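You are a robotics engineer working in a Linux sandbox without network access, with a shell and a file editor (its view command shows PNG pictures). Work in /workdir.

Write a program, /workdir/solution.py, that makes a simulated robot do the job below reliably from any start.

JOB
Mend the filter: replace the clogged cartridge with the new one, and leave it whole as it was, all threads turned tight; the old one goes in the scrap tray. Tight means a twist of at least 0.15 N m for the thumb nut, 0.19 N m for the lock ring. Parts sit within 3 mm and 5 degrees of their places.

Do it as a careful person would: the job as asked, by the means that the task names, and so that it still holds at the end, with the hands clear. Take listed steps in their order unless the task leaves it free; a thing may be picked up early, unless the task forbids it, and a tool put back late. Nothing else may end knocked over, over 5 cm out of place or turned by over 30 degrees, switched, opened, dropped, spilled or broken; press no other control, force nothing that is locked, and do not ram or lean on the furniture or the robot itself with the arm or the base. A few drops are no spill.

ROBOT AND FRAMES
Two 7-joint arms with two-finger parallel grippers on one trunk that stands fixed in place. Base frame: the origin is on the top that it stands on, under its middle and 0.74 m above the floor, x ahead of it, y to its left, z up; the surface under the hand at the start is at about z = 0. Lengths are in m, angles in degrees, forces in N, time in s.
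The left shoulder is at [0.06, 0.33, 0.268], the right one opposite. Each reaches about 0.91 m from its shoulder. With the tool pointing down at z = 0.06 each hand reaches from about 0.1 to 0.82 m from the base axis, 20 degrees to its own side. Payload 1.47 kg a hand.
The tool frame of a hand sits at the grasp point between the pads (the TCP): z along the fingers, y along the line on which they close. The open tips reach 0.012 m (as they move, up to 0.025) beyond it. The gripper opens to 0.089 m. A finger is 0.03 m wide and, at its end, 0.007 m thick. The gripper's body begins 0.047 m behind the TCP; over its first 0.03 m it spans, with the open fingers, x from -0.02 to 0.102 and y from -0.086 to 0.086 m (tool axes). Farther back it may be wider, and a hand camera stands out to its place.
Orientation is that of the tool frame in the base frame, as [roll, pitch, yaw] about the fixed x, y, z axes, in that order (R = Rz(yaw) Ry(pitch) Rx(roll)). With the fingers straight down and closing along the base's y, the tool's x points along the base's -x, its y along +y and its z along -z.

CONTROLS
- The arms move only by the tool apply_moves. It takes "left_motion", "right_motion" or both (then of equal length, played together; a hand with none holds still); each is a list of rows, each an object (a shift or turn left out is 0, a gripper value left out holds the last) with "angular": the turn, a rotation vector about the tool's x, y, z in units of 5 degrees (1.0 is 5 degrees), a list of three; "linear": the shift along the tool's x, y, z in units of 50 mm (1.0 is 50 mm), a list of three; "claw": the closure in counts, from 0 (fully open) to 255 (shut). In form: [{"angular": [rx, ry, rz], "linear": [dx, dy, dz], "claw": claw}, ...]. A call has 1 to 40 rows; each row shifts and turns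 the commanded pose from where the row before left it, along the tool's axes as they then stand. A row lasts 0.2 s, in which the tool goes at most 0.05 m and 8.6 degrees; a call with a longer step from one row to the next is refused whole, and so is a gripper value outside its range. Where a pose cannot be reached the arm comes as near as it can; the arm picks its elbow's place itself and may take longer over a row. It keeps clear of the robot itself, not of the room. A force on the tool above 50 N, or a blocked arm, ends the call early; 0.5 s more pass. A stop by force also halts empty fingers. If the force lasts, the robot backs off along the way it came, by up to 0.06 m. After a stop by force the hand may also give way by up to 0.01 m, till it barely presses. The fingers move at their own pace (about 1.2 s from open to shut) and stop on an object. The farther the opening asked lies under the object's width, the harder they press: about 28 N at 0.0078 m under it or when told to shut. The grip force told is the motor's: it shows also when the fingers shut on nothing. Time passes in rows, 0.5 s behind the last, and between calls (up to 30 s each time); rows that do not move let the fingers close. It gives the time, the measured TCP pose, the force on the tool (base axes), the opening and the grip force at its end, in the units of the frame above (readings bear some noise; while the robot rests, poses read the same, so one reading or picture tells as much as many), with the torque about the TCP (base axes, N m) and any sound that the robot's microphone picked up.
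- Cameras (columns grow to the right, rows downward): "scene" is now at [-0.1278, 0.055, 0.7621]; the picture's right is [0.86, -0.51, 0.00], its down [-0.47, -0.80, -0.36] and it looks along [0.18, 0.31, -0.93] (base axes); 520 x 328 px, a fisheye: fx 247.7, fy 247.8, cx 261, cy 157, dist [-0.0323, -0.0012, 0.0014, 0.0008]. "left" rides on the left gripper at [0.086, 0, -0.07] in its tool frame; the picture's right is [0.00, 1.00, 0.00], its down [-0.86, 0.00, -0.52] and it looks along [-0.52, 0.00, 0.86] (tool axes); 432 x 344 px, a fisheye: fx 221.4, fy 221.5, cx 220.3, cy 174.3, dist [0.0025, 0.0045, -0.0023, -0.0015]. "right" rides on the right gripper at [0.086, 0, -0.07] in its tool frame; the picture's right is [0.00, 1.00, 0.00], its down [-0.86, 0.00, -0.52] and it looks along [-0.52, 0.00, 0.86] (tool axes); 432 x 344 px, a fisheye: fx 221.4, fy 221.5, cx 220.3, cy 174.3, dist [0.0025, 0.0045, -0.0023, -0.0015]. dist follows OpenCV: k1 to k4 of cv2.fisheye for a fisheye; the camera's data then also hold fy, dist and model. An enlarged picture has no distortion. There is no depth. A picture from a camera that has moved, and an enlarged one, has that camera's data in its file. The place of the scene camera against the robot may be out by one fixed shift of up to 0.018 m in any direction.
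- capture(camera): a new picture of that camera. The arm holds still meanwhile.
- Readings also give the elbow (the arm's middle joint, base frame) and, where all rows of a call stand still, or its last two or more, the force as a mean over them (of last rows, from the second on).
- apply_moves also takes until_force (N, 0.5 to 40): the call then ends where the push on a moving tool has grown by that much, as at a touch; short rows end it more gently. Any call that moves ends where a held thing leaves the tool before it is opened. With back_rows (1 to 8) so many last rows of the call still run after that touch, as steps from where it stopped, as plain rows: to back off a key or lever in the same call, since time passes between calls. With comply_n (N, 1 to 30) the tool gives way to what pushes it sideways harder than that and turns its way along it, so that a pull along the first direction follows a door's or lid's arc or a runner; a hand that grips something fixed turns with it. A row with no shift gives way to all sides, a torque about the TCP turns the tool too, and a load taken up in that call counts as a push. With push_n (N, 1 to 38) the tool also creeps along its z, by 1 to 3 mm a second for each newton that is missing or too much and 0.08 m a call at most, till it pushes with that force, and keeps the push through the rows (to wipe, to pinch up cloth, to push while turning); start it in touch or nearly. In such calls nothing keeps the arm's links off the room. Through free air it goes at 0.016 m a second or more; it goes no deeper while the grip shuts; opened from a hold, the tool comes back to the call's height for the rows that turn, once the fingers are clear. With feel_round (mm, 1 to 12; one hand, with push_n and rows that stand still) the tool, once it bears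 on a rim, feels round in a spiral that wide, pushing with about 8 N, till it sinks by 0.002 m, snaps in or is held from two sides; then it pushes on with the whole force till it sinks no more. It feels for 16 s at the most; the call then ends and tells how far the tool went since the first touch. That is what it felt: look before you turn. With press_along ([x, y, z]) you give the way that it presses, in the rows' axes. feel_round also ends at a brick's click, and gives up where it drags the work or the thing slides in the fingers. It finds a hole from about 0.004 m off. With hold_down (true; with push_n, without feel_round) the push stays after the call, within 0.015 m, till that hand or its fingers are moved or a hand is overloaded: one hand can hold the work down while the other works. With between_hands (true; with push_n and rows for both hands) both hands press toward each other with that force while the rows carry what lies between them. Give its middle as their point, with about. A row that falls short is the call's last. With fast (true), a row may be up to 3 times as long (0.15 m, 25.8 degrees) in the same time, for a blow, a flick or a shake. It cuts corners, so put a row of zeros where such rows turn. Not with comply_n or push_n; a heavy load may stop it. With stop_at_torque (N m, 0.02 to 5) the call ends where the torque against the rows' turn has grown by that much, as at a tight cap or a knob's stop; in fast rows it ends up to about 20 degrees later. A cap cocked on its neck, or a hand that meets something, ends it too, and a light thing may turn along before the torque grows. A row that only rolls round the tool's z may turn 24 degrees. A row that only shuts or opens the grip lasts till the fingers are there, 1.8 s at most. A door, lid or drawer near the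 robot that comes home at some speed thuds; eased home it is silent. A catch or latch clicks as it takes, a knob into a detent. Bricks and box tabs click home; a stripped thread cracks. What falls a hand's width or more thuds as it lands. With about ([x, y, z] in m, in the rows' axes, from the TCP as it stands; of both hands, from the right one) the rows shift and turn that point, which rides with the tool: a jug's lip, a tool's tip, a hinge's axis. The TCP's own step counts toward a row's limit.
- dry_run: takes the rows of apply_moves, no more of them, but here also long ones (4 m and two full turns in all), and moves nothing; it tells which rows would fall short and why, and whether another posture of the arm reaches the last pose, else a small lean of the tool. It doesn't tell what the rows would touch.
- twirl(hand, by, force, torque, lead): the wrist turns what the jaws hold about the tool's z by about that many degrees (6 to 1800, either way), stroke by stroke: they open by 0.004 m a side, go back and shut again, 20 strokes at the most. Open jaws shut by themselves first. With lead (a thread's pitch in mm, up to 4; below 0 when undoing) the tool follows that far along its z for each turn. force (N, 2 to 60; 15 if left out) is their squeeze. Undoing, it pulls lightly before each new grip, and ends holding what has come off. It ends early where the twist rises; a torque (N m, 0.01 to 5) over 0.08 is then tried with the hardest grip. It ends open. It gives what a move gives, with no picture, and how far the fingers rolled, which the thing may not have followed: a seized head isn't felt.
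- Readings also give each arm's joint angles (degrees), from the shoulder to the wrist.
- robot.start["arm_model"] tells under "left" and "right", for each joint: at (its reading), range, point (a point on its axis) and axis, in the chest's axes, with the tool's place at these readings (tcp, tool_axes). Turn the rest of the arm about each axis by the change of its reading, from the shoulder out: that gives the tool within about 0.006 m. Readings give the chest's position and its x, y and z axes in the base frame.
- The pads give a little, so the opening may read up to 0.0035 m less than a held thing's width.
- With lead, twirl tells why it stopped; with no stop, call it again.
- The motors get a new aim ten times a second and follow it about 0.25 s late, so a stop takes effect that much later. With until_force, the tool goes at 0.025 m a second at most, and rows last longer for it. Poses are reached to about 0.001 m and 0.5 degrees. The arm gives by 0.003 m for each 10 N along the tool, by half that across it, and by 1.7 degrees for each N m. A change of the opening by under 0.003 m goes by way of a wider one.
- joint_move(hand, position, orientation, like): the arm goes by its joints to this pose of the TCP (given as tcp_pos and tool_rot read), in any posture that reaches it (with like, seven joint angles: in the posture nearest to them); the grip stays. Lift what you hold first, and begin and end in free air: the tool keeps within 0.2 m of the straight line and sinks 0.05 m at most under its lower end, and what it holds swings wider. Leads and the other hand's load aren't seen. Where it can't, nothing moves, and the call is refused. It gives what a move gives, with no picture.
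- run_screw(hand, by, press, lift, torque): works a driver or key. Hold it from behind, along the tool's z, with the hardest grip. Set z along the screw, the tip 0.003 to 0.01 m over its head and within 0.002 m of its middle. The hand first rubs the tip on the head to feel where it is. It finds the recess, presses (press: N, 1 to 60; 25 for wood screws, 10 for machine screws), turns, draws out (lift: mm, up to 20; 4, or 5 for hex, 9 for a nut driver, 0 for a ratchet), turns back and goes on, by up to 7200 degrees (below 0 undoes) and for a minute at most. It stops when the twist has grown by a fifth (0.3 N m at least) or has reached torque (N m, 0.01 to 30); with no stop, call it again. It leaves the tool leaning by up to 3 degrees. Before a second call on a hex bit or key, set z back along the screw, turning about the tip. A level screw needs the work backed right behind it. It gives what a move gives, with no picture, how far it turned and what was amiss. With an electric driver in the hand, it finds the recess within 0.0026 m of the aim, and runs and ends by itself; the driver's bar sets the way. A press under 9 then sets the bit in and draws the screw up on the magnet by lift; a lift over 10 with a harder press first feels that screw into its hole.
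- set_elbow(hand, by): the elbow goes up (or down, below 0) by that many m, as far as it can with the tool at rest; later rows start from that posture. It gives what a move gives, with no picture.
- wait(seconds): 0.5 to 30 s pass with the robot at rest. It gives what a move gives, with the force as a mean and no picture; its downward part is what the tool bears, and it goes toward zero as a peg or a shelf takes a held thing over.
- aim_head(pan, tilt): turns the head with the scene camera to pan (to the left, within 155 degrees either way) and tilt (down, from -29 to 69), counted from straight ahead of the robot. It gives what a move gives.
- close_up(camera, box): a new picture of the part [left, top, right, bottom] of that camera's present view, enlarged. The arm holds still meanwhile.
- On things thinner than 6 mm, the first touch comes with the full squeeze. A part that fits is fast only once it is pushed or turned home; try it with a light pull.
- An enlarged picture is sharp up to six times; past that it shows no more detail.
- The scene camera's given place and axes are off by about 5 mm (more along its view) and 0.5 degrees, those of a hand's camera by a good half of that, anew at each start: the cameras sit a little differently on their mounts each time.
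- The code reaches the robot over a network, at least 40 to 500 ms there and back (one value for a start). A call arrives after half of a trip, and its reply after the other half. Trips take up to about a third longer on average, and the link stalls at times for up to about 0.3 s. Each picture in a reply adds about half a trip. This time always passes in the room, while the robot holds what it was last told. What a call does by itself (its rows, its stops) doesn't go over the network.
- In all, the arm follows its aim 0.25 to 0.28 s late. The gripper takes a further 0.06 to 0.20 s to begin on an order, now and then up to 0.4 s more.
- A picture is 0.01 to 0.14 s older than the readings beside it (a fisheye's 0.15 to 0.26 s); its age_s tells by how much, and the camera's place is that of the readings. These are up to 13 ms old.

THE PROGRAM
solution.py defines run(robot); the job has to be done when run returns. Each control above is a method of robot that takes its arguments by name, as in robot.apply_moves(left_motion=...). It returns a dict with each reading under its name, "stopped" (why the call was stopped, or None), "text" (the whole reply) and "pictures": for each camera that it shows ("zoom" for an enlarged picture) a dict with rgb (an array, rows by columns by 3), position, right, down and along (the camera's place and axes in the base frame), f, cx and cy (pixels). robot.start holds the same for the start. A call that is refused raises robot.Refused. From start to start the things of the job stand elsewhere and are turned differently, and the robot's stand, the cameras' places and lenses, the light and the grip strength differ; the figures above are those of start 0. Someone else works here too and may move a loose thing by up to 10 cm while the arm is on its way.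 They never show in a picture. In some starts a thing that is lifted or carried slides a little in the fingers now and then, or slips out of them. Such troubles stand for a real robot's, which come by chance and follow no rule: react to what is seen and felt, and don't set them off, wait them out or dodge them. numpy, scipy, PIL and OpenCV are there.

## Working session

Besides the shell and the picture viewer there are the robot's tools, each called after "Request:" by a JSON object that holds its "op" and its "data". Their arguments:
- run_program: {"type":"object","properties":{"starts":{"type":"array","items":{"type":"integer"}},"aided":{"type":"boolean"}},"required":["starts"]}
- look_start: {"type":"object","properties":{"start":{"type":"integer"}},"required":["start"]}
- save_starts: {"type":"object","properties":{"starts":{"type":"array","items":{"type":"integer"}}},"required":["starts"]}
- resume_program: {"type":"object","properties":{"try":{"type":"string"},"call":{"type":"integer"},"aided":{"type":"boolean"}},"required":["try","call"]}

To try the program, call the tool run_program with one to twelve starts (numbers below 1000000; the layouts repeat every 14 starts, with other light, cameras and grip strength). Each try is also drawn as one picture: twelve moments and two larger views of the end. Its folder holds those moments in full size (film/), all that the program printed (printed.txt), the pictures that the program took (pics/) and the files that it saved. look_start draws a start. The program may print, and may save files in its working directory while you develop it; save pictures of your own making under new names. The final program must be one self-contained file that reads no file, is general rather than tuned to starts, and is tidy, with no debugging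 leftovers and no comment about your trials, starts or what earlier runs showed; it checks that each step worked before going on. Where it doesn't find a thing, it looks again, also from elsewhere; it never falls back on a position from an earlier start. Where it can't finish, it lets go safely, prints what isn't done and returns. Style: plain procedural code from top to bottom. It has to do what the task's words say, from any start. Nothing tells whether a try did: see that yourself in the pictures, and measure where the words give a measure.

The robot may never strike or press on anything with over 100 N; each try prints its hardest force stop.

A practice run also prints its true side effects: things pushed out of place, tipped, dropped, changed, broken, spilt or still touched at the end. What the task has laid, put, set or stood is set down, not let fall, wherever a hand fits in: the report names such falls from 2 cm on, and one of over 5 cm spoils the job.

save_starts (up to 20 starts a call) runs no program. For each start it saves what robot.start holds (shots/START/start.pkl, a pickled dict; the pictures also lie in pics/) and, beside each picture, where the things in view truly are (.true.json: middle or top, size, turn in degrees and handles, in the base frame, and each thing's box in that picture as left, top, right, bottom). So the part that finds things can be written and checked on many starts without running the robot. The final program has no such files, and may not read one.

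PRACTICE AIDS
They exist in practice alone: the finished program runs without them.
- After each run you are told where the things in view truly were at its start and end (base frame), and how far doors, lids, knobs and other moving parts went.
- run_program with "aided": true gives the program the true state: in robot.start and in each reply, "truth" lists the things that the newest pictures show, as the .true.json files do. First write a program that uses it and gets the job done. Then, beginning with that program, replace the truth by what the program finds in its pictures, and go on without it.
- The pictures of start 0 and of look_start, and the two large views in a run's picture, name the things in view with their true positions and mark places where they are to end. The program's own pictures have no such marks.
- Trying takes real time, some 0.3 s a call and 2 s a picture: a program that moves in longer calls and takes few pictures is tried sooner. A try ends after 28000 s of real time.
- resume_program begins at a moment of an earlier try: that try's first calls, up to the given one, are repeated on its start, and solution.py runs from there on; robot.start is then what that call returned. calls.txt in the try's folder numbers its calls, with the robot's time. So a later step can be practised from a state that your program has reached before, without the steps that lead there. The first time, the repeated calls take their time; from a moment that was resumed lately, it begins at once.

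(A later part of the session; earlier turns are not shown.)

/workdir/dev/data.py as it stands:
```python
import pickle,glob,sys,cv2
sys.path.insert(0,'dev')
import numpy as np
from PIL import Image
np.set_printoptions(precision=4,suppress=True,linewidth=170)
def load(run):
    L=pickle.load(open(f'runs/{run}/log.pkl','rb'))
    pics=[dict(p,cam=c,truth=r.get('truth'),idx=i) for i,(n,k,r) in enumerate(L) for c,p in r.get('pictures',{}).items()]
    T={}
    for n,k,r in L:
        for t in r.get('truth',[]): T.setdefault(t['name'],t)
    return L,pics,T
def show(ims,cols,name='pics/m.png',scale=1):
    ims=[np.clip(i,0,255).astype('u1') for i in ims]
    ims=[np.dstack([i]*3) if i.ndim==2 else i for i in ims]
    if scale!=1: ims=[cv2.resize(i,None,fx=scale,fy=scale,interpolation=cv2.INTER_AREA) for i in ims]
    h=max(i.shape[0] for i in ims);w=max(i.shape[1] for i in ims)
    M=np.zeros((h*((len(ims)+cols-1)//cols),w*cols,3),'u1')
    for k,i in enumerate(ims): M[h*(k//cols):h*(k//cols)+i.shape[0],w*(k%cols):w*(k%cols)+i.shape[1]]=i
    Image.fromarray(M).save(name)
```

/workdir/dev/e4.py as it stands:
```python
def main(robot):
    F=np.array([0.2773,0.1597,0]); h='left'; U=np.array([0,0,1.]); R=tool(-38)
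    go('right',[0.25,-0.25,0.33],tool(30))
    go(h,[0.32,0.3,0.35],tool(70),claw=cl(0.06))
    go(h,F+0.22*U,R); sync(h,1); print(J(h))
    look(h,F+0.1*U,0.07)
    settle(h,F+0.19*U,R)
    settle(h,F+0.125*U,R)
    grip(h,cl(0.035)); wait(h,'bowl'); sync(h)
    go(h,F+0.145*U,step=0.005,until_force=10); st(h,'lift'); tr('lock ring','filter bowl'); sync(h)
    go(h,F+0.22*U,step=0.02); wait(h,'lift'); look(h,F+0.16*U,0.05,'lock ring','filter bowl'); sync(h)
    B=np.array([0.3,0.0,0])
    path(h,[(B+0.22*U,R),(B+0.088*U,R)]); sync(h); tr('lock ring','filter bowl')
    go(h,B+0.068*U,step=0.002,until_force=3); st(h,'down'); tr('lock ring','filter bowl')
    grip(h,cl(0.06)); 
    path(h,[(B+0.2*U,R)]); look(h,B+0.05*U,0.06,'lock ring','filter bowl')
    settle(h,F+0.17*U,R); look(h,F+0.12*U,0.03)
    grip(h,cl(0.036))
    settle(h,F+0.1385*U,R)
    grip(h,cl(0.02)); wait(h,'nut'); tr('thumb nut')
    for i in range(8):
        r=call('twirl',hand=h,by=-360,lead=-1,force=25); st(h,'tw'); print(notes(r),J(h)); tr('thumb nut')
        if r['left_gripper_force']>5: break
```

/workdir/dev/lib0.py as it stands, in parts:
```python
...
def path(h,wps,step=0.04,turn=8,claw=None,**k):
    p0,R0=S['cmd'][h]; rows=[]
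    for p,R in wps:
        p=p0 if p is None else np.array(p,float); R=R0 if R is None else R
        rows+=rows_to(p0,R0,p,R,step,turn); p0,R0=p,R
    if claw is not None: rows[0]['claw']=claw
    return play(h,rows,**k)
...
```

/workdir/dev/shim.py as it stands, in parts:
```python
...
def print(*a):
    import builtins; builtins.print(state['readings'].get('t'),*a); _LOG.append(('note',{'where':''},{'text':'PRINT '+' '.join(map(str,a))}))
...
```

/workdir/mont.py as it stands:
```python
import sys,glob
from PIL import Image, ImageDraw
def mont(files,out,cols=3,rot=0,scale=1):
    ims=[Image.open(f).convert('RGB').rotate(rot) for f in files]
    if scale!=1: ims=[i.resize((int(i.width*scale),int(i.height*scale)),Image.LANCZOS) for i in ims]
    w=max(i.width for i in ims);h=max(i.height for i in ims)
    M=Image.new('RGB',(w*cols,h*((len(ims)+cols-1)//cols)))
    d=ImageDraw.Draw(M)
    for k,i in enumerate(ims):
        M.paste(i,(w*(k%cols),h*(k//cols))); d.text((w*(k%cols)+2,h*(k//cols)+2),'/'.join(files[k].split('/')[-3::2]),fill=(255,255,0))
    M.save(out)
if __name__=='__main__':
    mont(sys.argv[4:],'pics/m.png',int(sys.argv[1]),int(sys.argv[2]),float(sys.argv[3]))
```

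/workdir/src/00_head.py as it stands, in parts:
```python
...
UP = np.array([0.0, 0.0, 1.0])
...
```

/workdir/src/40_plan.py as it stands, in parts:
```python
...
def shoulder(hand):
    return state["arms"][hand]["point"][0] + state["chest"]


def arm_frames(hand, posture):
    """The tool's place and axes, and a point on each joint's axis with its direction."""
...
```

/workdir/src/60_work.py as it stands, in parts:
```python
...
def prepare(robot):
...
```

Request:
{"op": "run_program", "data": {"starts": [0,1,6,11], "aided": true}}

```text
start 0: the program ran to its end; ended at 395 s after 163 calls; force stops 0; side effects: none; picture: runs/016_start0/film.png
truly, at the start (base frame, m): cartridge middle [0.255, 0.126, 0.022], turned -27.0 degrees; baffle disc middle [0.277, 0.26, 0.106], turned -90.0 degrees; filter bowl middle [0.277, 0.26, 0.104], turned -90.0 degrees; thumb nut middle [0.277, 0.26, 0.118], turned -90.0 degrees; lock ring middle [0.277, 0.26, 0.053], turned -90.0 degrees; clogged cartridge middle [0.277, 0.26, 0.079], turned -90.0 degrees; scrap tray top [0.248, 0.46, 0.004], turned 159.0 degrees; filter leaflet middle [0.472, 0.14, 0.133], turned -77.0 degrees; scrap tray middle [0.248, 0.46, 0.018], turned 159.0 degrees; round locating stop middle [0.259, -0.16, 0.014], turned -90.0 degrees; spacer sleeve middle [0.329, -0.205, 0.016], turned -90.0 degrees
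truly, at the end (base frame, m): cartridge middle [0.255, 0.126, 0.022], turned -27.0 degrees; baffle disc middle [0.277, 0.26, 0.106], turned -90.0 degrees; filter bowl middle [0.149, 0.097, 0.052], turned -90.0 degrees; thumb nut middle [0.277, 0.26, 0.121], turned -153.0 degrees; lock ring middle [0.148, 0.098, 0.009], turned -49.0 degrees; clogged cartridge middle [0.277, 0.26, 0.079], turned -90.0 degrees; filter leaflet middle [0.472, 0.14, 0.133], turned -77.0 degrees; scrap tray middle [0.248, 0.46, 0.018], turned 159.0 degrees; spacer sleeve middle [0.329, -0.265, 0.016], turned -90.0 degrees; rest pad middle [0.261, -0.277, 0.006], turned -90.0 degrees; spacer sleeve middle [0.329, -0.205, 0.016], turned -90.0 degrees; rest pad middle [0.261, -0.219, 0.006], turned -90.0 degrees; round locating stop middle [0.259, -0.16, 0.014], turned -90.0 degrees; pine rail blank middle [0.184, -0.203, 0.01], turned -90.0 degrees; jig leaflet middle [0.556, -0.495, 0.133], turned -90.0 degrees
390.5 Trying again: stopped while reaching for the thumb nut: out of reach.
391.5 Trying again: stopped while rising: out of reach.
392.6 Trying again: stopped while rising: out of reach.
393.6 Trying again: stopped while rising: out of reach.
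394.6 Giving up: stopped while rising: out of reach. Not done: take off the thumb nut, take off the baffle disc, scrap the old cartridge, put in the new cartridge, put the baffle disc back, tighten the thumb nut, put the bowl back, tighten the lock ring, clear the hands.

start 1: the program ran to its end; ended at 375 s after 171 calls; force stops 0; side effects: none; picture: runs/016_start1/film.png
truly, at the start (base frame, m): cartridge middle [0.205, 0.36, 0.022], turned 71.0 degrees; baffle disc middle [0.277, 0.26, 0.106], turned -90.0 degrees; filter bowl middle [0.277, 0.26, 0.104], turned -90.0 degrees; thumb nut middle [0.277, 0.26, 0.118], turned -90.0 degrees; lock ring middle [0.277, 0.26, 0.053], turned -90.0 degrees; clogged cartridge middle [0.277, 0.26, 0.079], turned -90.0 degrees; scrap tray top [0.148, 0.493, 0.004], turned -103.0 degrees; filter leaflet middle [0.458, 0.377, 0.133], turned -79.0 degrees; round locating stop middle [0.259, -0.16, 0.014], turned -90.0 degrees; spacer sleeve middle [0.329, -0.205, 0.016], turned -90.0 degrees; rest pad middle [0.261, -0.219, 0.006], turned -90.0 degrees
truly, at the end (base frame, m): cartridge middle [0.205, 0.36, 0.022], turned 71.0 degrees; baffle disc middle [0.277, 0.26, 0.106], turned -90.0 degrees; filter bowl middle [0.228, 0.139, 0.052], turned -120.0 degrees; thumb nut middle [0.277, 0.26, 0.121], turned -155.0 degrees; lock ring middle [0.229, 0.14, 0.009], turned -8.0 degrees; clogged cartridge middle [0.277, 0.26, 0.079], turned -90.0 degrees; scrap tray top [0.148, 0.493, 0.004], turned -103.0 degrees; filter leaflet middle [0.458, 0.377, 0.133], turned -79.0 degrees; scrap tray middle [0.148, 0.493, 0.018], turned -103.0 degrees; spacer sleeve middle [0.329, -0.265, 0.016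], turned -90.0 degrees; rest pad middle [0.261, -0.277, 0.006], turned -90.0 degrees; spacer sleeve middle [0.329, -0.205, 0.016], turned -90.0 degrees; rest pad middle [0.261, -0.219, 0.006], turned -90.0 degrees; round locating stop middle [0.259, -0.16, 0.014], turned -90.0 degrees; pine rail blank middle [0.184, -0.203, 0.01], turned -90.0 degrees; jig leaflet middle [0.555, -0.495, 0.133], turned -90.0 degrees
371.3 Trying again: stopped while reaching for the thumb nut: out of reach.
372.1 Trying again: stopped while rising: out of reach.
373.0 Trying again: stopped while rising: out of reach.
373.8 Trying again: stopped while rising: out of reach.
374.7 Giving up: stopped while rising: out of reach. Not done: take off the thumb nut, take off the baffle disc, scrap the old cartridge, put in the new cartridge, put the baffle disc back, tighten the thumb nut, put the bowl back, tighten the lock ring, clear the hands.

start 6: the program ran to its end; ended at 367 s after 153 calls; force stops 0; side effects: none; picture: runs/016_start6/film.png
truly, at the start (base frame, m): cartridge middle [0.134, 0.082, 0.022], turned -13.0 degrees; baffle disc middle [0.238, 0.059, 0.106], turned -135.0 degrees; filter bowl middle [0.238, 0.059, 0.104], turned -135.0 degrees; thumb nut middle [0.238, 0.059, 0.118], turned -135.0 degrees; lock ring middle [0.238, 0.059, 0.053], turned -135.0 degrees; clogged cartridge middle [0.238, 0.059, 0.079], turned -135.0 degrees; scrap tray top [0.214, 0.282, 0.004], turned 171.0 degrees; filter leaflet middle [0.489, -0.013, 0.133], turned -148.0 degrees; scrap tray middle [0.214, 0.282, 0.018], turned 171.0 degrees
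truly, at the end (base frame, m): cartridge middle [0.134, 0.082, 0.022], turned -13.0 degrees; baffle disc middle [0.238, 0.059, 0.106], turned -135.0 degrees; filter bowl middle [0.164, -0.048, 0.052], turned -149.0 degrees; thumb nut middle [0.238, 0.059, 0.121], turned 154.0 degrees; lock ring middle [0.164, -0.048, 0.009], turned 25.0 degrees; clogged cartridge middle [0.238, 0.059, 0.079], turned -135.0 degrees; scrap tray top [0.214, 0.282, 0.004], turned 171.0 degrees; scrap tray middle [0.214, 0.282, 0.018], turned 171.0 degrees; filter leaflet middle [0.49, -0.039, 0.133], turned -149.0 degrees; round locating stop middle [-0.071, -0.226, 0.014], turned -135.0 degrees
367.4 Trying again: stopped while reaching for the thumb nut: out of reach.
367.4 Trying again: the arm finds no way to its goal.
367.4 Trying again: the arm finds no way to its goal.
367.4 Trying again: the arm finds no way to its goal.
367.4 Giving up: the arm finds no way to its goal. Not done: take off the thumb nut, take off the baffle disc, scrap the old cartridge, put in the new cartridge, put the baffle disc back, tighten the thumb nut, put the bowl back, tighten the lock ring, clear the hands.

start 11: the program ran to its end; ended at 575 s after 266 calls; force stops 0; side effects: none; picture: runs/016_start11/film.png
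truly, at the start (base frame, m): cartridge middle [0.086, 0.048, 0.022], turned -67.0 degrees; baffle disc middle [0.168, -0.012, 0.106], turned -135.0 degrees; filter bowl middle [0.168, -0.012, 0.104], turned -135.0 degrees; thumb nut middle [0.168, -0.012, 0.118], turned -135.0 degrees; lock ring middle [0.168, -0.012, 0.053], turned -135.0 degrees; clogged cartridge middle [0.168, -0.012, 0.079], turned -135.0 degrees; scrap tray top [0.243, 0.253, 0.004], turned -106.0 degrees; filter leaflet middle [0.388, -0.059, 0.133], turned -144.0 degrees; scrap tray middle [0.243, 0.253, 0.018], turned -106.0 degrees
truly, at the end (base frame, m): cartridge middle [0.086, 0.048, 0.022], turned -67.0 degrees; baffle disc middle [0.168, -0.012, 0.106], turned -135.0 degrees; filter bowl middle [0.24, 0.096, 0.052], turned -150.0 degrees; thumb nut middle [0.168, -0.012, 0.121], turned 157.0 degrees; lock ring middle [0.239, 0.096, 0.009], turned -121.0 degrees; clogged cartridge middle [0.168, -0.012, 0.079], turned -135.0 degrees; scrap tray top [0.243, 0.253, 0.004], turned -106.0 degrees; filter leaflet middle [0.388, -0.059, 0.133], turned -144.0 degrees; scrap tray middle [0.243, 0.253, 0.018], turned -106.0 degrees; round locating stop middle [-0.142, -0.296, 0.014], turned -135.0 degrees
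574.8 Trying again: stopped while reaching for the thumb nut: out of reach.
574.8 Trying again: the arm finds no way to its goal.
574.8 Trying again: the arm finds no way to its goal.
574.8 Trying again: the arm finds no way to its goal.
574.8 Giving up: the arm finds no way to its goal. Not done: take off the thumb nut, take off the baffle disc, scrap the old cartridge, put in the new cartridge, put the baffle disc back, tighten the thumb nut, put the bowl back, tighten the lock ring, clear the hands.
```

```bash
cd /workdir && python dev/trace.py 016_start6 0 400 "filter leaflet" | grep '\[filter' | head; python dev/trace.py 016_start6 40 75 J | cut -c1-170; python dev/trace.py 016_start6 240 400 J "thumb nut" | cut -c1-220
```

```text
0 0  p368.1,524.5,358.4 y-180 F1,1,-1 Tz-0.01 w88.7 [filter [0.489, -0.013, 0.133] y-148.0 t0]
88 179 ring_stroke p246.0,58.8,72.8 y-175 F-0,-0,0 Tz0.02 w68.9 [filter [0.49, -0.038, 0.133] y-149.0 t0]
95 195 ring_stroke/set_opening p243.3,59.1,73.1 y-175 F0,1,-0 Tz0.03 w56.3 [filter [0.49, -0.039, 0.133] y-149.0 t0]
28 41 travel p239.8,55.7,215.0 y-41 F-0,-0,-1 Tz-0.01 w88.7 J55,-27,2,145,1,62,15
32 46 travel p239.9,55.8,215.0 y79 F-0,0,-0 Tz-0.01 w88.7 J54,-27,2,145,1,62,135
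36 55 reach_ring/travel p284.1,112.5,214.9 y-130 F-0,1,-0 Tz-0.01 w88.7 J10,-13,0,143,46,86,-138
37 56 reach_ring/travel p283.3,111.9,188.4 y-130 F-1,1,0 Tz0.03 w88.7 J10,-9,1,144,46,83,-141
38 56 reach_ring/in_reach every row is in reach
39 57 reach_ring/set_opening p283.7,112.5,188.7 y-130 F0,0,-0 Tz0.00 w72.8 J10,-9,1,144,46,83,-141
40 59 reach_ring p276.0,105.9,91.6 y-130 F1,0,0 Tz0.02 w72.8 J12,5,3,147,52,70,-153
41 62 reach_ring p243.1,63.0,68.6 y-130 F0,0,-0 Tz0.01 w72.8 J17,7,8,150,61,63,-155
42 63 ring_stroke/set_opening p243.6,62.7,68.6 y-130 F0,1,-0 Tz-0.05 w68.1 J17,7,8,151,62,63,-155
43 65 ring_stroke p243.7,58.3,68.7 y-175 F0,0,0 Tz0.02 w68.1 J23,24,12,125,28,80,-157
44 66 ring_stroke p243.8,60.0,68.5 y-175 F1,-0,-0 Tz0.03 w68.1 J22,24,12,125,28,80,-157
45 67 ring_stroke/set_opening p244.2,59.1,68.8 y-175 F-0,0,1 Tz0.00 w56.9 J22,24,12,125,28,80,-157
46 73 ring_stroke p237.9,64.4,68.9 y-85 F-6,5,8 Tz-0.02 w56.9 J22,-14,17,174,119,47,-157
47 74 ring_stroke/set_opening p237.8,64.5,68.9 y-85 F-0,0,-0 Tz-0.02 w67.9 J22,-14,17,174,119,47,-157
113 242 ring_stroke p238.2,64.5,74.9 y-85 F-3,2,0 Tz-0.01 w56.5 J-82,75,57,168,-127,14,8 [thumb  [0.238, 0.059, 0.118] y-135.0 t0]
114 243 ring_is_free/move_to_height p238.5,63.1,78.4 y-85 F0,-0,-1 Tz0.01 w56.5 J-82,75,58,168,-126,14,8
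115 245 ring_is_free/move_to_height p238.1,63.9,76.2 y-86 F-2,-2,-0 Tz-0.02 w56.5 J-81,75,58,168,-126,14,8 STOP stopped in row 5 (left hand): the force on the tool changed by as much
116 246 leave_ring/set_opening p238.8,64.5,76.2 y-85 F-1,0,0 Tz0.03 w72.8 J-82,75,58,168,-126,14,8
117 250 leave_ring p284.0,112.3,191.8 y-130 F-0,-0,0 Tz0.02 w72.8 J-17,24,29,124,-142,-70,37
118 251 ake/approach/travel/move_to_height p283.4,111.5,294.2 y-130 F1,-0,0 Tz0.01 w72.8 J-17,12,29,118,-138,-84,46
119 255 take/approach/travel p238.4,58.9,295.4 y-130 F-1,0,1 Tz0.02 w72.8 J55,-30,1,134,1,76,-74
120 257 take/approach/travel p238.6,60.8,205.6 y-130 F-0,0,0 Tz-0.02 w72.8 J55,-28,1,147,1,61,-74
121 258 take/approach/set_opening p238.5,60.8,205.7 y-130 F0,-0,0 Tz-0.03 w63.6 J55,-28,1,147,1,61,-74
     measure bowl guess [0.2387 0.0588 0.052 ] -> [0.2389 0.058  0.052 ] axis [0.2387 0.0588 0.    ] shift [ 0.0001 -0.002   0.0034]
124 262 take/settle p238.9,59.3,124.8 y-130 F-0,-0,-1 Tz0.01 w63.6 J55,-19,2,155,1,45,-74
125 263 take/settle p238.9,59.2,125.0 y-130 F-0,-0,-0 Tz0.01 w63.6 J55,-19,2,155,1,45,-74
126 264 take/set_opening p238.9,59.2,125.1 y-130 F0,0,-0 Tz0.00 w41.5 J55,-19,2,155,1,45,-74
127 268 take/lift_clear/move_to_height p238.5,58.5,220.4 y-130 F-0,1,-1 Tz-0.02 w41.5 J55,-28,2,145,1,64,-74
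128 270 stand_at/travel/move_to_height p238.4,58.5,249.5 y-130 F-1,1,-0 Tz-0.03 w41.5 J54,-29,2,141,1,69,-74
129 271 stand_at/travel p163.9,-48.3,250.6 y-145 F-0,0,-1 Tz0.01 w41.5 J73,-16,2,129,0,66,-70
130 272 stand_at/travel p163.7,-47.4,133.9 y-145 F1,0,-1 Tz0.00 w41.5 J72,-7,2,141,1,46,-71
131 275 stand_at p164.3,-46.1,86.0 y-145 F1,0,0 Tz-0.01 w41.5 J72,-1,3,144,0,36,-71
132 277 stand_at p164.5,-47.4,73.3 y-145 F-0,0,0 Tz0.06 w41.5 J71,1,3,144,0,34,-70 STOP stopped in row 9 (left hand): the force on the tool changed by as much
133 278 stand_at/let_go/set_opening p164.6,-47.4,73.2 y-145 F-0,-0,0 Tz-0.04 w60.2 J71,1,3,144,0,34,-70
134 280 stand_at/let_go p163.7,-49.0,153.5 y-145 F0,0,-0 Tz0.02 w60.2 J71,-9,4,140,0,49,-70
     measure bowl guess [ 0.1638 -0.0477  0.    ] -> [ 0.1643 -0.0485  0.    ] axis [0.2387 0.0588 0.    ] shift [ 0.0001 -0.002   0.0034]
138 282 travel/move_to_height p163.8,-48.4,176.2 y-145 F-0,-1,-0 Tz-0.01 w60.2 J71,-11,4,138,1,53,-70
139 286 travel p238.6,58.7,176.1 y34 F1,-0,1 Tz-0.02 w60.2 J54,-25,2,150,2,55,89
     measure thumb nut guess [0.2387 0.0588 0.111 ] -> [0.2391 0.06   0.111 ] axis [0.2387 0.0588 0.    ] shift [ 0.0001 -0.002   0.0034]
143 292 travel p238.5,58.9,175.6 y-147 F-0,-1,0 Tz0.02 w60.2 J57,-25,-0,150,-0,55,-90
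     measure thumb nut guess [0.2387 0.0588 0.111 ] -> [0.2382 0.058  0.111 ] axis [0.2387 0.0588 0.    ] shift [ 0.0001 -0.002   0.0034]
147 294 travel p238.6,58.9,175.7 y-147 F-0,1,0 Tz0.03 w60.2 J57,-25,-0,150,-0,55,-90
148 295 set_opening p238.6,58.9,175.6 y-147 F-1,1,0 Tz-0.03 w35.9 J57,-25,-0,150,-0,55,-90
149 297 settle p238.2,59.6,138.3 y-147 F0,-1,0 Tz-0.02 w35.9 J57,-21,-0,154,-0,47,-90
150 297 settle p238.7,59.2,138.4 y-147 F-1,0,0 Tz0.00 w35.9 J57,-21,-0,154,-0,47,-90
151 365  p238.5,58.8,141.3 y144 F0,-1,-0 Tz0.01 w37.8 J3,-35,53,152,35,56,173 [thumb  [0.238, 0.059, 0.121] y154.0 t0]
152 366 set_opening p238.5,58.8,141.2 y144 F0,0,1 Tz-0.02 w35.8 J3,-35,53,152,35,56,173
153 367 settle p239.4,58.9,141.5 y173 F0,-1,-0 Tz-0.05 w35.8 J-29,-84,68,147,69,97,175 OOR
     PRINT Trying again: stopped while reaching for the thumb nut: out of reach.
     PRINT Trying again: the arm finds no way to its goal.
     PRINT Trying again: the arm finds no way to its goal.
     PRINT Trying again: the arm finds no way to its goal.
     PRINT Giving up: the arm finds no way to its goal. Not done: take off the thumb nut, take off the baffle disc, scrap the old cartridge, put in the new cartridge, put the baffle disc back, tighten the 
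```

```bash
cd /workdir && cat > dev/t_drift.py <<'EOF'
import pickle,numpy as np,sys
for run in sys.argv[1:]:
    L=pickle.load(open(f'runs/{run}/log.pkl','rb')); print(run); k0=0
    for i,(n,k,r) in enumerate(L):
        if 'stop_at_torque' in k:
            k0+=1
            if k0<10 or k0%5==0: print(' ',k0,round(r['t']),np.round(L[i-1][2]['left_joint angles']).astype(int),np.round(r['left_joint angles']).astype(int),np.round(r['left_ft_force']),np.round(L[i-1][2]['left_elbow'],2))
        if n=='twirl': print(r['text'][-400:])
EOF
python dev/t_drift.py 016_start6 016_start0 016_start11; sed -n 1,60p dev/e4.py | grep -n twirl
```

```text
016_start6
  1 73 [  22   24   12  125   28   80 -157] [  22  -14   17  174  119   47 -157] [-6.  5.  8.] [0.2  0.26 0.52]
  2 85 [  21   23   14  125   28   79 -156] [  20  -14   19  174  119   47 -156] [-7.  2.  6.] [0.21 0.26 0.52]
  3 98 [  19   24   16  124   26   80 -156] [  19  -14   20  174  119   48 -156] [-4.  4.  4.] [0.21 0.26 0.52]
  4 110 [  18   24   17  125   26   79 -156] [  18  -15   22  174  119   47 -156] [ 0.  3. -0.] [0.22 0.27 0.51]
  5 123 [  16   24   18  125   26   79 -155] [  16  -15   24  174  120   47 -155] [-2.  3.  0.] [0.21 0.27 0.52]
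  6 135 [  17   24   17  125   26   79 -156] [  17  -15   22  174  119   48 -156] [-5.  1.  5.] [0.21 0.27 0.51]
  7 147 [  16   24   18  125   26   79 -155] [  16  -15   24  174  119   48 -155] [-6.  3.  9.] [0.21 0.27 0.51]
  8 162 [  15   24   20  125   26   79 -155] [ -88   83   54  170 -122   22   -3] [-6.  7. -0.] [0.21 0.27 0.51]
  9 174 [-40  89  82 123 -38  87 -97] [ -85   79   55  169 -124   18    1] [-3.  6.  1.] [0.32 0.48 0.27]
  10 188 [  16   55   24   95 -164  -76   33] [ -82   76   56  168 -126   15    7] [-3.  7.  0.] [0.31 0.24 0.4 ]
ght_mean force: [0.18, -0.08, 0.05]
right_wrist_torque: [0.04, 0.01, 0.0]
right_gripper_width: 0.0889
right_gripper_force: 0.1
right_joint angles: [8.3, -50.1, -0.2, 136.2, -0.1, 93.6, -101.9]
right_elbow: [-0.1288, -0.3557, 0.4966]
chest position: [0.0001, 0.0001, 0.268]
chest axes: [[1.0, 0.0, 0.0], [0.0, 1.0, 0.0], [0.0, 0.0, 1.0]]
head pan, tilt: [45.0, 62.1]
fingers rolled: -1010.0
strokes: 6
016_start0
  1 78 [ 91  28   2 166 112 -49  17] [ 53  42  -5 119 156 -70 -12] [ 5.  0. -0.] [0.06 0.14 0.5 ]
  2 91 [ 90  28   3 166 113 -50  17] [ 52  42  -4 119 156 -70 -12] [ 7. -1.  2.] [0.06 0.15 0.5 ]
  3 102 [ 90  28   3 166 112 -50  17] [ 52  42  -4 120 155 -70 -12] [ 6. -2. -4.] [0.06 0.14 0.5 ]
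  4 115 [ 89  28   3 166 112 -50  16] [ 52  42  -4 119 155 -70 -12] [ 5.  0. -0.] [0.06 0.15 0.5 ]
  5 127 [ 89  28   4 166 112 -50  16] [ 52  42  -4 119 155 -70 -12] [7. 0. 1.] [0.06 0.15 0.5 ]
  6 139 [ 89  28   4 166 112 -50  17] [ 52  42  -4 119 155 -70 -12] [ 6. -0.  1.] [0.06 0.15 0.5 ]
  7 151 [ 90  28   3 166 113 -50  16] [ 53  42  -4 119 156 -70 -13] [ 7. -2.  1.] [0.06 0.15 0.5 ]
  8 163 [ 90  27   3 166 113 -50  16] [ 53  42  -4 120 156 -70 -12] [ 4. -4.  0.] [0.06 0.15 0.5 ]
  9 175 [ 90  28   3 166 113 -50  16] [ 53  42  -4 120 156 -71 -13] [4. 0. 5.] [0.06 0.15 0.5 ]
  10 186 [ 90  28   3 166 113 -50  16] [ 52  42  -4 119 156 -70 -12] [ 4. -1. -1.] [0.06 0.15 0.5 ]
  15 246 [ 90  27   3 167 113 -50  16] [ 53  42  -4 120 156 -71 -12] [ 5. -2. -0.] [0.06 0.15 0.51]
ht_mean force: [0.06, -0.04, -0.1]
right_wrist_torque: [0.02, 0.01, -0.02]
right_gripper_width: 0.0888
right_gripper_force: 0.0
right_joint angles: [8.1, -50.0, -0.4, 136.1, -0.1, 93.9, -101.9]
right_elbow: [-0.1313, -0.3523, 0.497]
chest position: [-0.0002, -0.0, 0.2677]
chest axes: [[1.0, 0.0, 0.0], [0.0, 1.0, 0.0], [0.0, 0.0, 1.0]]
head pan, tilt: [45.1, 62.0]
fingers rolled: -1020.0
strokes: 6
016_start11
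  1 94 [  36   12    8  143   60   64 -153] [  37    0   11  160   93   51 -155] [ 3. -0. -2.] [0.15 0.26 0.54]
  2 104 [  35   12    9  143   59   63 -153] [  36    0   12  160   92   51 -155] [0. 5. 3.] [0.15 0.26 0.54]
  3 113 [  34   12   10  143   59   63 -152] [  35    0   12  160   92   52 -155] [ 1. -0.  0.] [0.15 0.26 0.54]
  4 122 [  34   12   10  143   59   63 -152] [  34    0   13  160   92   52 -155] [ 2. -0.  4.] [0.15 0.26 0.54]
  5 132 [  33   12   11  143   59   63 -152] [  34    0   14  160   93   51 -155] [ 3.  2. -0.] [0.15 0.26 0.54]
  6 141 [  32   12   12  143   58   63 -152] [  33    0   15  160   93   52 -155] [-1.  1.  5.] [0.15 0.26 0.54]
  7 150 [  31   12   13  143   59   63 -152] [  32    0   16  160   92   52 -155] [ 1. -1.  0.] [0.15 0.26 0.54]
  8 160 [  30   12   14  143   59   63 -152] [  31    0   16  160   92   52 -155] [-1.  2.  6.] [0.15 0.26 0.54]
  9 170 [  30   12   14  143   59   62 -152] [  31    0   17  160   93   51 -155] [ 3. -4. -6.] [0.15 0.26 0.54]
  10 179 [  29   12   15  143   58   62 -152] [  30    0   18  160   92   51 -155] [ 3.  3. -1.] [0.15 0.26 0.54]
  15 226 [  26   12   18  143   57   62 -151] [  27    0   21  160   92   52 -154] [2. 3. 0.] [0.15 0.27 0.54]
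  20 274 [  24   12   21  143   57   62 -151] [  24   -1   24  160   93   52 -154] [-0. -1. -0.] [0.15 0.27 0.55]
  25 320 [  22   12   23  144   57   61 -151] [  22   -1   26  160   92   52 -154] [-1.  2. -0.] [0.15 0.27 0.54]
  30 367 [  20   12   24  143   57   61 -150] [  20   -2   27  160   92   52 -154] [ 2. -1.  1.] [0.15 0.28 0.54]
  35 414 [  18   12   26  144   56   61 -150] [  19   -2   29  160   92   52 -153] [-1.  0.  4.] [0.16 0.27 0.54]
t_mean force: [0.1, 0.12, 0.05]
right_wrist_torque: [0.01, 0.0, -0.01]
right_gripper_width: 0.0887
right_gripper_force: 0.0
right_joint angles: [8.3, -50.1, -0.2, 136.2, -0.2, 93.7, -101.9]
right_elbow: [-0.1284, -0.3559, 0.4977]
chest position: [-0.0001, -0.0001, 0.2681]
chest axes: [[1.0, 0.0, 0.0], [0.0, 1.0, 0.0], [0.0, 0.0, 1.0]]
head pan, tilt: [44.9, 62.0]
fingers rolled: -1010.0
strokes: 6
22:        r=call('twirl',hand=h,by=-360,lead=-1,force=25); st(h,'tw'); print(notes(r),J(h)); tr('thumb nut')
```

```bash
cd /workdir && python - <<'EOF'
import pickle,numpy as np
for run in ['008_start2','012_start2','016_start0','016_start1','016_start6','016_start11']:
    L=pickle.load(open(f'runs/{run}/log.pkl','rb')); last=None
    for i,(n,k,r) in enumerate(L):
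        if n=='twirl':
            print(run,k['by'],round(r['t']-last['t']),last['left_tool_rot'][2],np.round(last['left_joint angles']).astype(int),'->',r['left_tool_rot'][2],np.round(r['left_joint angles']).astype(int),r['fingers rolled'],r['strokes'],r['left_gripper_width'])
        if 'left_tool_rot' in r: last=r
EOF
```

```text
008_start2 -360 25 -37.9 [ 20 -34  19 161  14  52 -11] -> 142.1 [-12 -49  50 160  40  63 148] -360.0 3 0.038
008_start2 -360 34 142.1 [-12 -49  50 160  40  63 148] -> 142.3 [ -9 -47  48 160  38  62 150] -360.0 3 0.038
008_start2 -360 34 142.3 [ -9 -47  48 160  38  62 150] -> 142.2 [ -8 -46  47 160  36  61 151] -360.0 3 0.038
008_start2 -360 34 142.2 [ -8 -46  47 160  36  61 151] -> 142.3 [ -8 -45  46 160  36  61 152] -360.0 3 0.038
008_start2 -360 34 142.3 [ -8 -45  46 160  36  61 152] -> 142.5 [ -7 -45  45 160  35  61 152] -360.0 3 0.0371
008_start2 -360 34 142.5 [ -7 -45  45 160  35  61 152] -> 142.3 [ -6 -45  44 160  35  61 152] -360.0 3 0.0371
008_start2 -360 18 142.3 [ -6 -45  44 160  35  61 152] -> 162.1 [-10 -48  47 159  38  64 169] -200.0 2 0.0246
012_start2 360 20 -38.0 [ 26 -35  12 162   9  52  -7] -> 142.0 [  74  -40  -37  160  -28   57 -157] 360.0 3 0.0376
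012_start2 1080 63 142.0 [  74  -40  -37  160  -28   57 -157] -> 111.1 [  91  -52  -52  159  -43   66 -176] 930.0 6 0.0376
012_start2 1080 72 111.1 [  91  -52  -52  159  -43   66 -176] -> 151.9 [  82  -45  -44  160  -35   60 -142] 864.0 7 0.0376
016_start0 -1080 69 -107.6 [ 19 -47  -1 170  -1  57 -89] -> -167.3 [-30 -66  48 166  44  75 173] -1020.0 6 0.0375
016_start1 -1080 67 -107.7 [ 19 -46  -2 170  -2  57 -89] -> -168.5 [-30 -64  47 166  43  74 172] -1020.0 6 0.0375
016_start6 -1080 67 -146.7 [ 57 -21   0 154   0  47 -90] -> 143.9 [  3 -35  53 152  35  56 173] -1010.0 6 0.0378
016_start11 -1080 67 -162.4 [ 72 -14   1 148   0  46 -90] -> 127.8 [ 10 -28  60 145  31  54 176] -1010.0 6 0.0376
```

View /workdir/runs/016_start6/film.png

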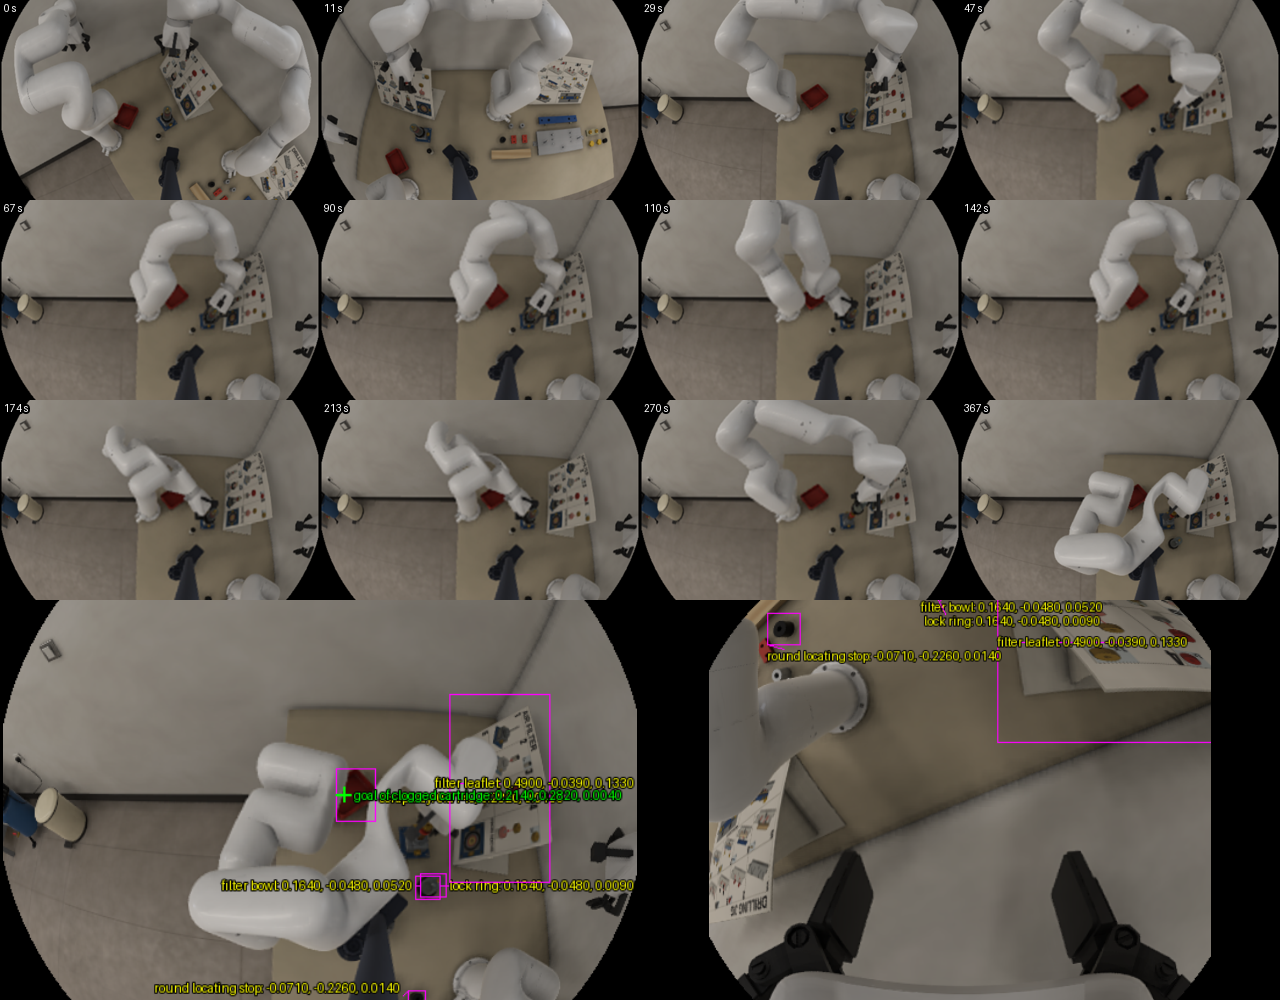

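```bash
cd /workdir && cat > dev/t_self.py <<'EOF'
import sys,time; sys.path.insert(0,'dev')
from data import *
for f in sorted(glob.glob('src/*.py')): exec(open(f).read())
class R: start=pickle.load(open('shots/2/start.pkl','rb'))
prepare(R)
def d(tag,q):
    p,A,P,D=arm_frames('left',np.array(q,float)); S=shoulder('left'); F=np.array([np.cross(D[1],UP),D[1],UP])
    print(tag,np.round(q).astype(int),'wrist',(F@(P[5]-S)).round(3),np.linalg.norm(P[5]-S).round(3),'j6ax',(F@D[5]).round(1),'flange',(F@(p-.2*A[:,2]-S)).round(2))
d('ok  ',[16,-15,24,174,119,48,-155]); d('flip',[15,-15,26,174,119,48,-155]); d('ok0',[91,28,2,166,112,-49,17]); d('tw',[-30,-66,48,166,44,75,173]); d('f',[18,-41,0,174,0,47,90])
d('cart',[0,-19,-1,171,-10,52,-11]); d('tray',[-51,-29,-1,177,-14,45,-28])
L,P,T=load('011_start2')
for n,k,r in L[:10]:
    if 'left_joint angles' in r: d('011',r['left_joint angles'])
EOF
python dev/t_self.py; grep -h "fall short" runs/*/printed.txt | cut -c1-400 | head -5; python -c "
from PIL import Image
import glob
f=sorted(glob.glob('/workdir/runs/016_start6/film/*')); print(f)
"; python mont.py 2 0 1.4 runs/016_start6/film/*0[67]*
```

```text
ok   [  16  -15   24  174  119   48 -155] wrist [ 0.156 -0.067  0.001] 0.17 j6ax [-0.9 -0.1 -0.3] flange [ 0.19 -0.05 -0.08]
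flip [  15  -15   26  174  119   48 -155] wrist [ 0.154 -0.072  0.   ] 0.17 j6ax [-0.9 -0.1 -0.3] flange [ 0.18 -0.06 -0.08]
ok0 [ 91  28   2 166 112 -49  17] wrist [ 0.176 -0.007 -0.117] 0.212 j6ax [-0.9 -0.3  0.2] flange [ 0.15  0.07 -0.08]
tw [-30 -66  48 166  44  75 173] wrist [ 0.076 -0.156  0.12 ] 0.212 j6ax [0.2 1.  0. ] flange [ 0.15 -0.17  0.07]
f [ 18 -41   0 174   0  47  90] wrist [0.151 0.    0.079] 0.17 j6ax [-0.  1. -0.] flange [ 0.23 -0.    0.03]
cart [  0 -19  -1 171 -10  52 -11] wrist [0.183 0.003 0.028] 0.186 j6ax [0.1 1.  0.1] flange [ 0.23  0.   -0.05]
tray [-51 -29  -1 177 -14  45 -28] wrist [0.151 0.003 0.032] 0.154 j6ax [0.2 1.  0.1] flange [ 0.21 -0.   -0.03]
011 [ 41 -52  15 177  11  71  -9] wrist [ 0.124 -0.039  0.088] 0.157 j6ax [0. 1. 0.] flange [ 0.18 -0.04  0.02]
011 [ 40 -38  17 180  14  53  -9] wrist [ 0.127 -0.038  0.037] 0.138 j6ax [0. 1. 0.] flange [ 0.19 -0.04 -0.03]
011 [ 41 -39  17 181  14  52  -9] wrist [ 0.125 -0.037  0.036] 0.135 j6ax [0. 1. 0.] flange [ 0.19 -0.04 -0.03]
011 [ 41 -39  17 181  14  52  -9] wrist [ 0.125 -0.037  0.036] 0.135 j6ax [0. 1. 0.] flange [ 0.19 -0.04 -0.03]
011 [ 39 -60  10 163   7  92 -10] wrist [ 0.12  -0.042  0.19 ] 0.229 j6ax [0.1 1.  0. ] flange [ 0.18 -0.04  0.13]
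011 [ 28 -24  10 143   4  76  -3] wrist [ 0.26  -0.056  0.193] 0.329 j6ax [0.1 1.  0. ] flange [ 0.32 -0.06  0.13]
left hand would fall short: row 1, 2 (row 1: the arm would meet the robot's body; short by 0.281 m and 0.0 degrees; another posture of the arm reaches the last pose)
0.048 left hand would fall short: row 3, 4 (row 3: joint 2, 4 at its end (1 is at the shoulder); short by 0.017 m and 0.0 degrees; another posture of the arm reaches the last pose)
['/workdir/runs/016_start6/film/00_0s.png', '/workdir/runs/016_start6/film/01_11s.png', '/workdir/runs/016_start6/film/02_29s.png', '/workdir/runs/016_start6/film/03_47s.png', '/workdir/runs/016_start6/film/04_67s.png', '/workdir/runs/016_start6/film/05_90s.png', '/workdir/runs/016_start6/film/06_110s.png', '/workdir/runs/016_start6/film/07_142s.png', '/workdir/runs/016_start6/film/08_174s.png', '/workdir/runs/016_start6/film/09_213s.png', '/workdir/runs/016_start6/film/10_270s.png', '/workdir/runs/016_start6/film/11_367s.png']
```

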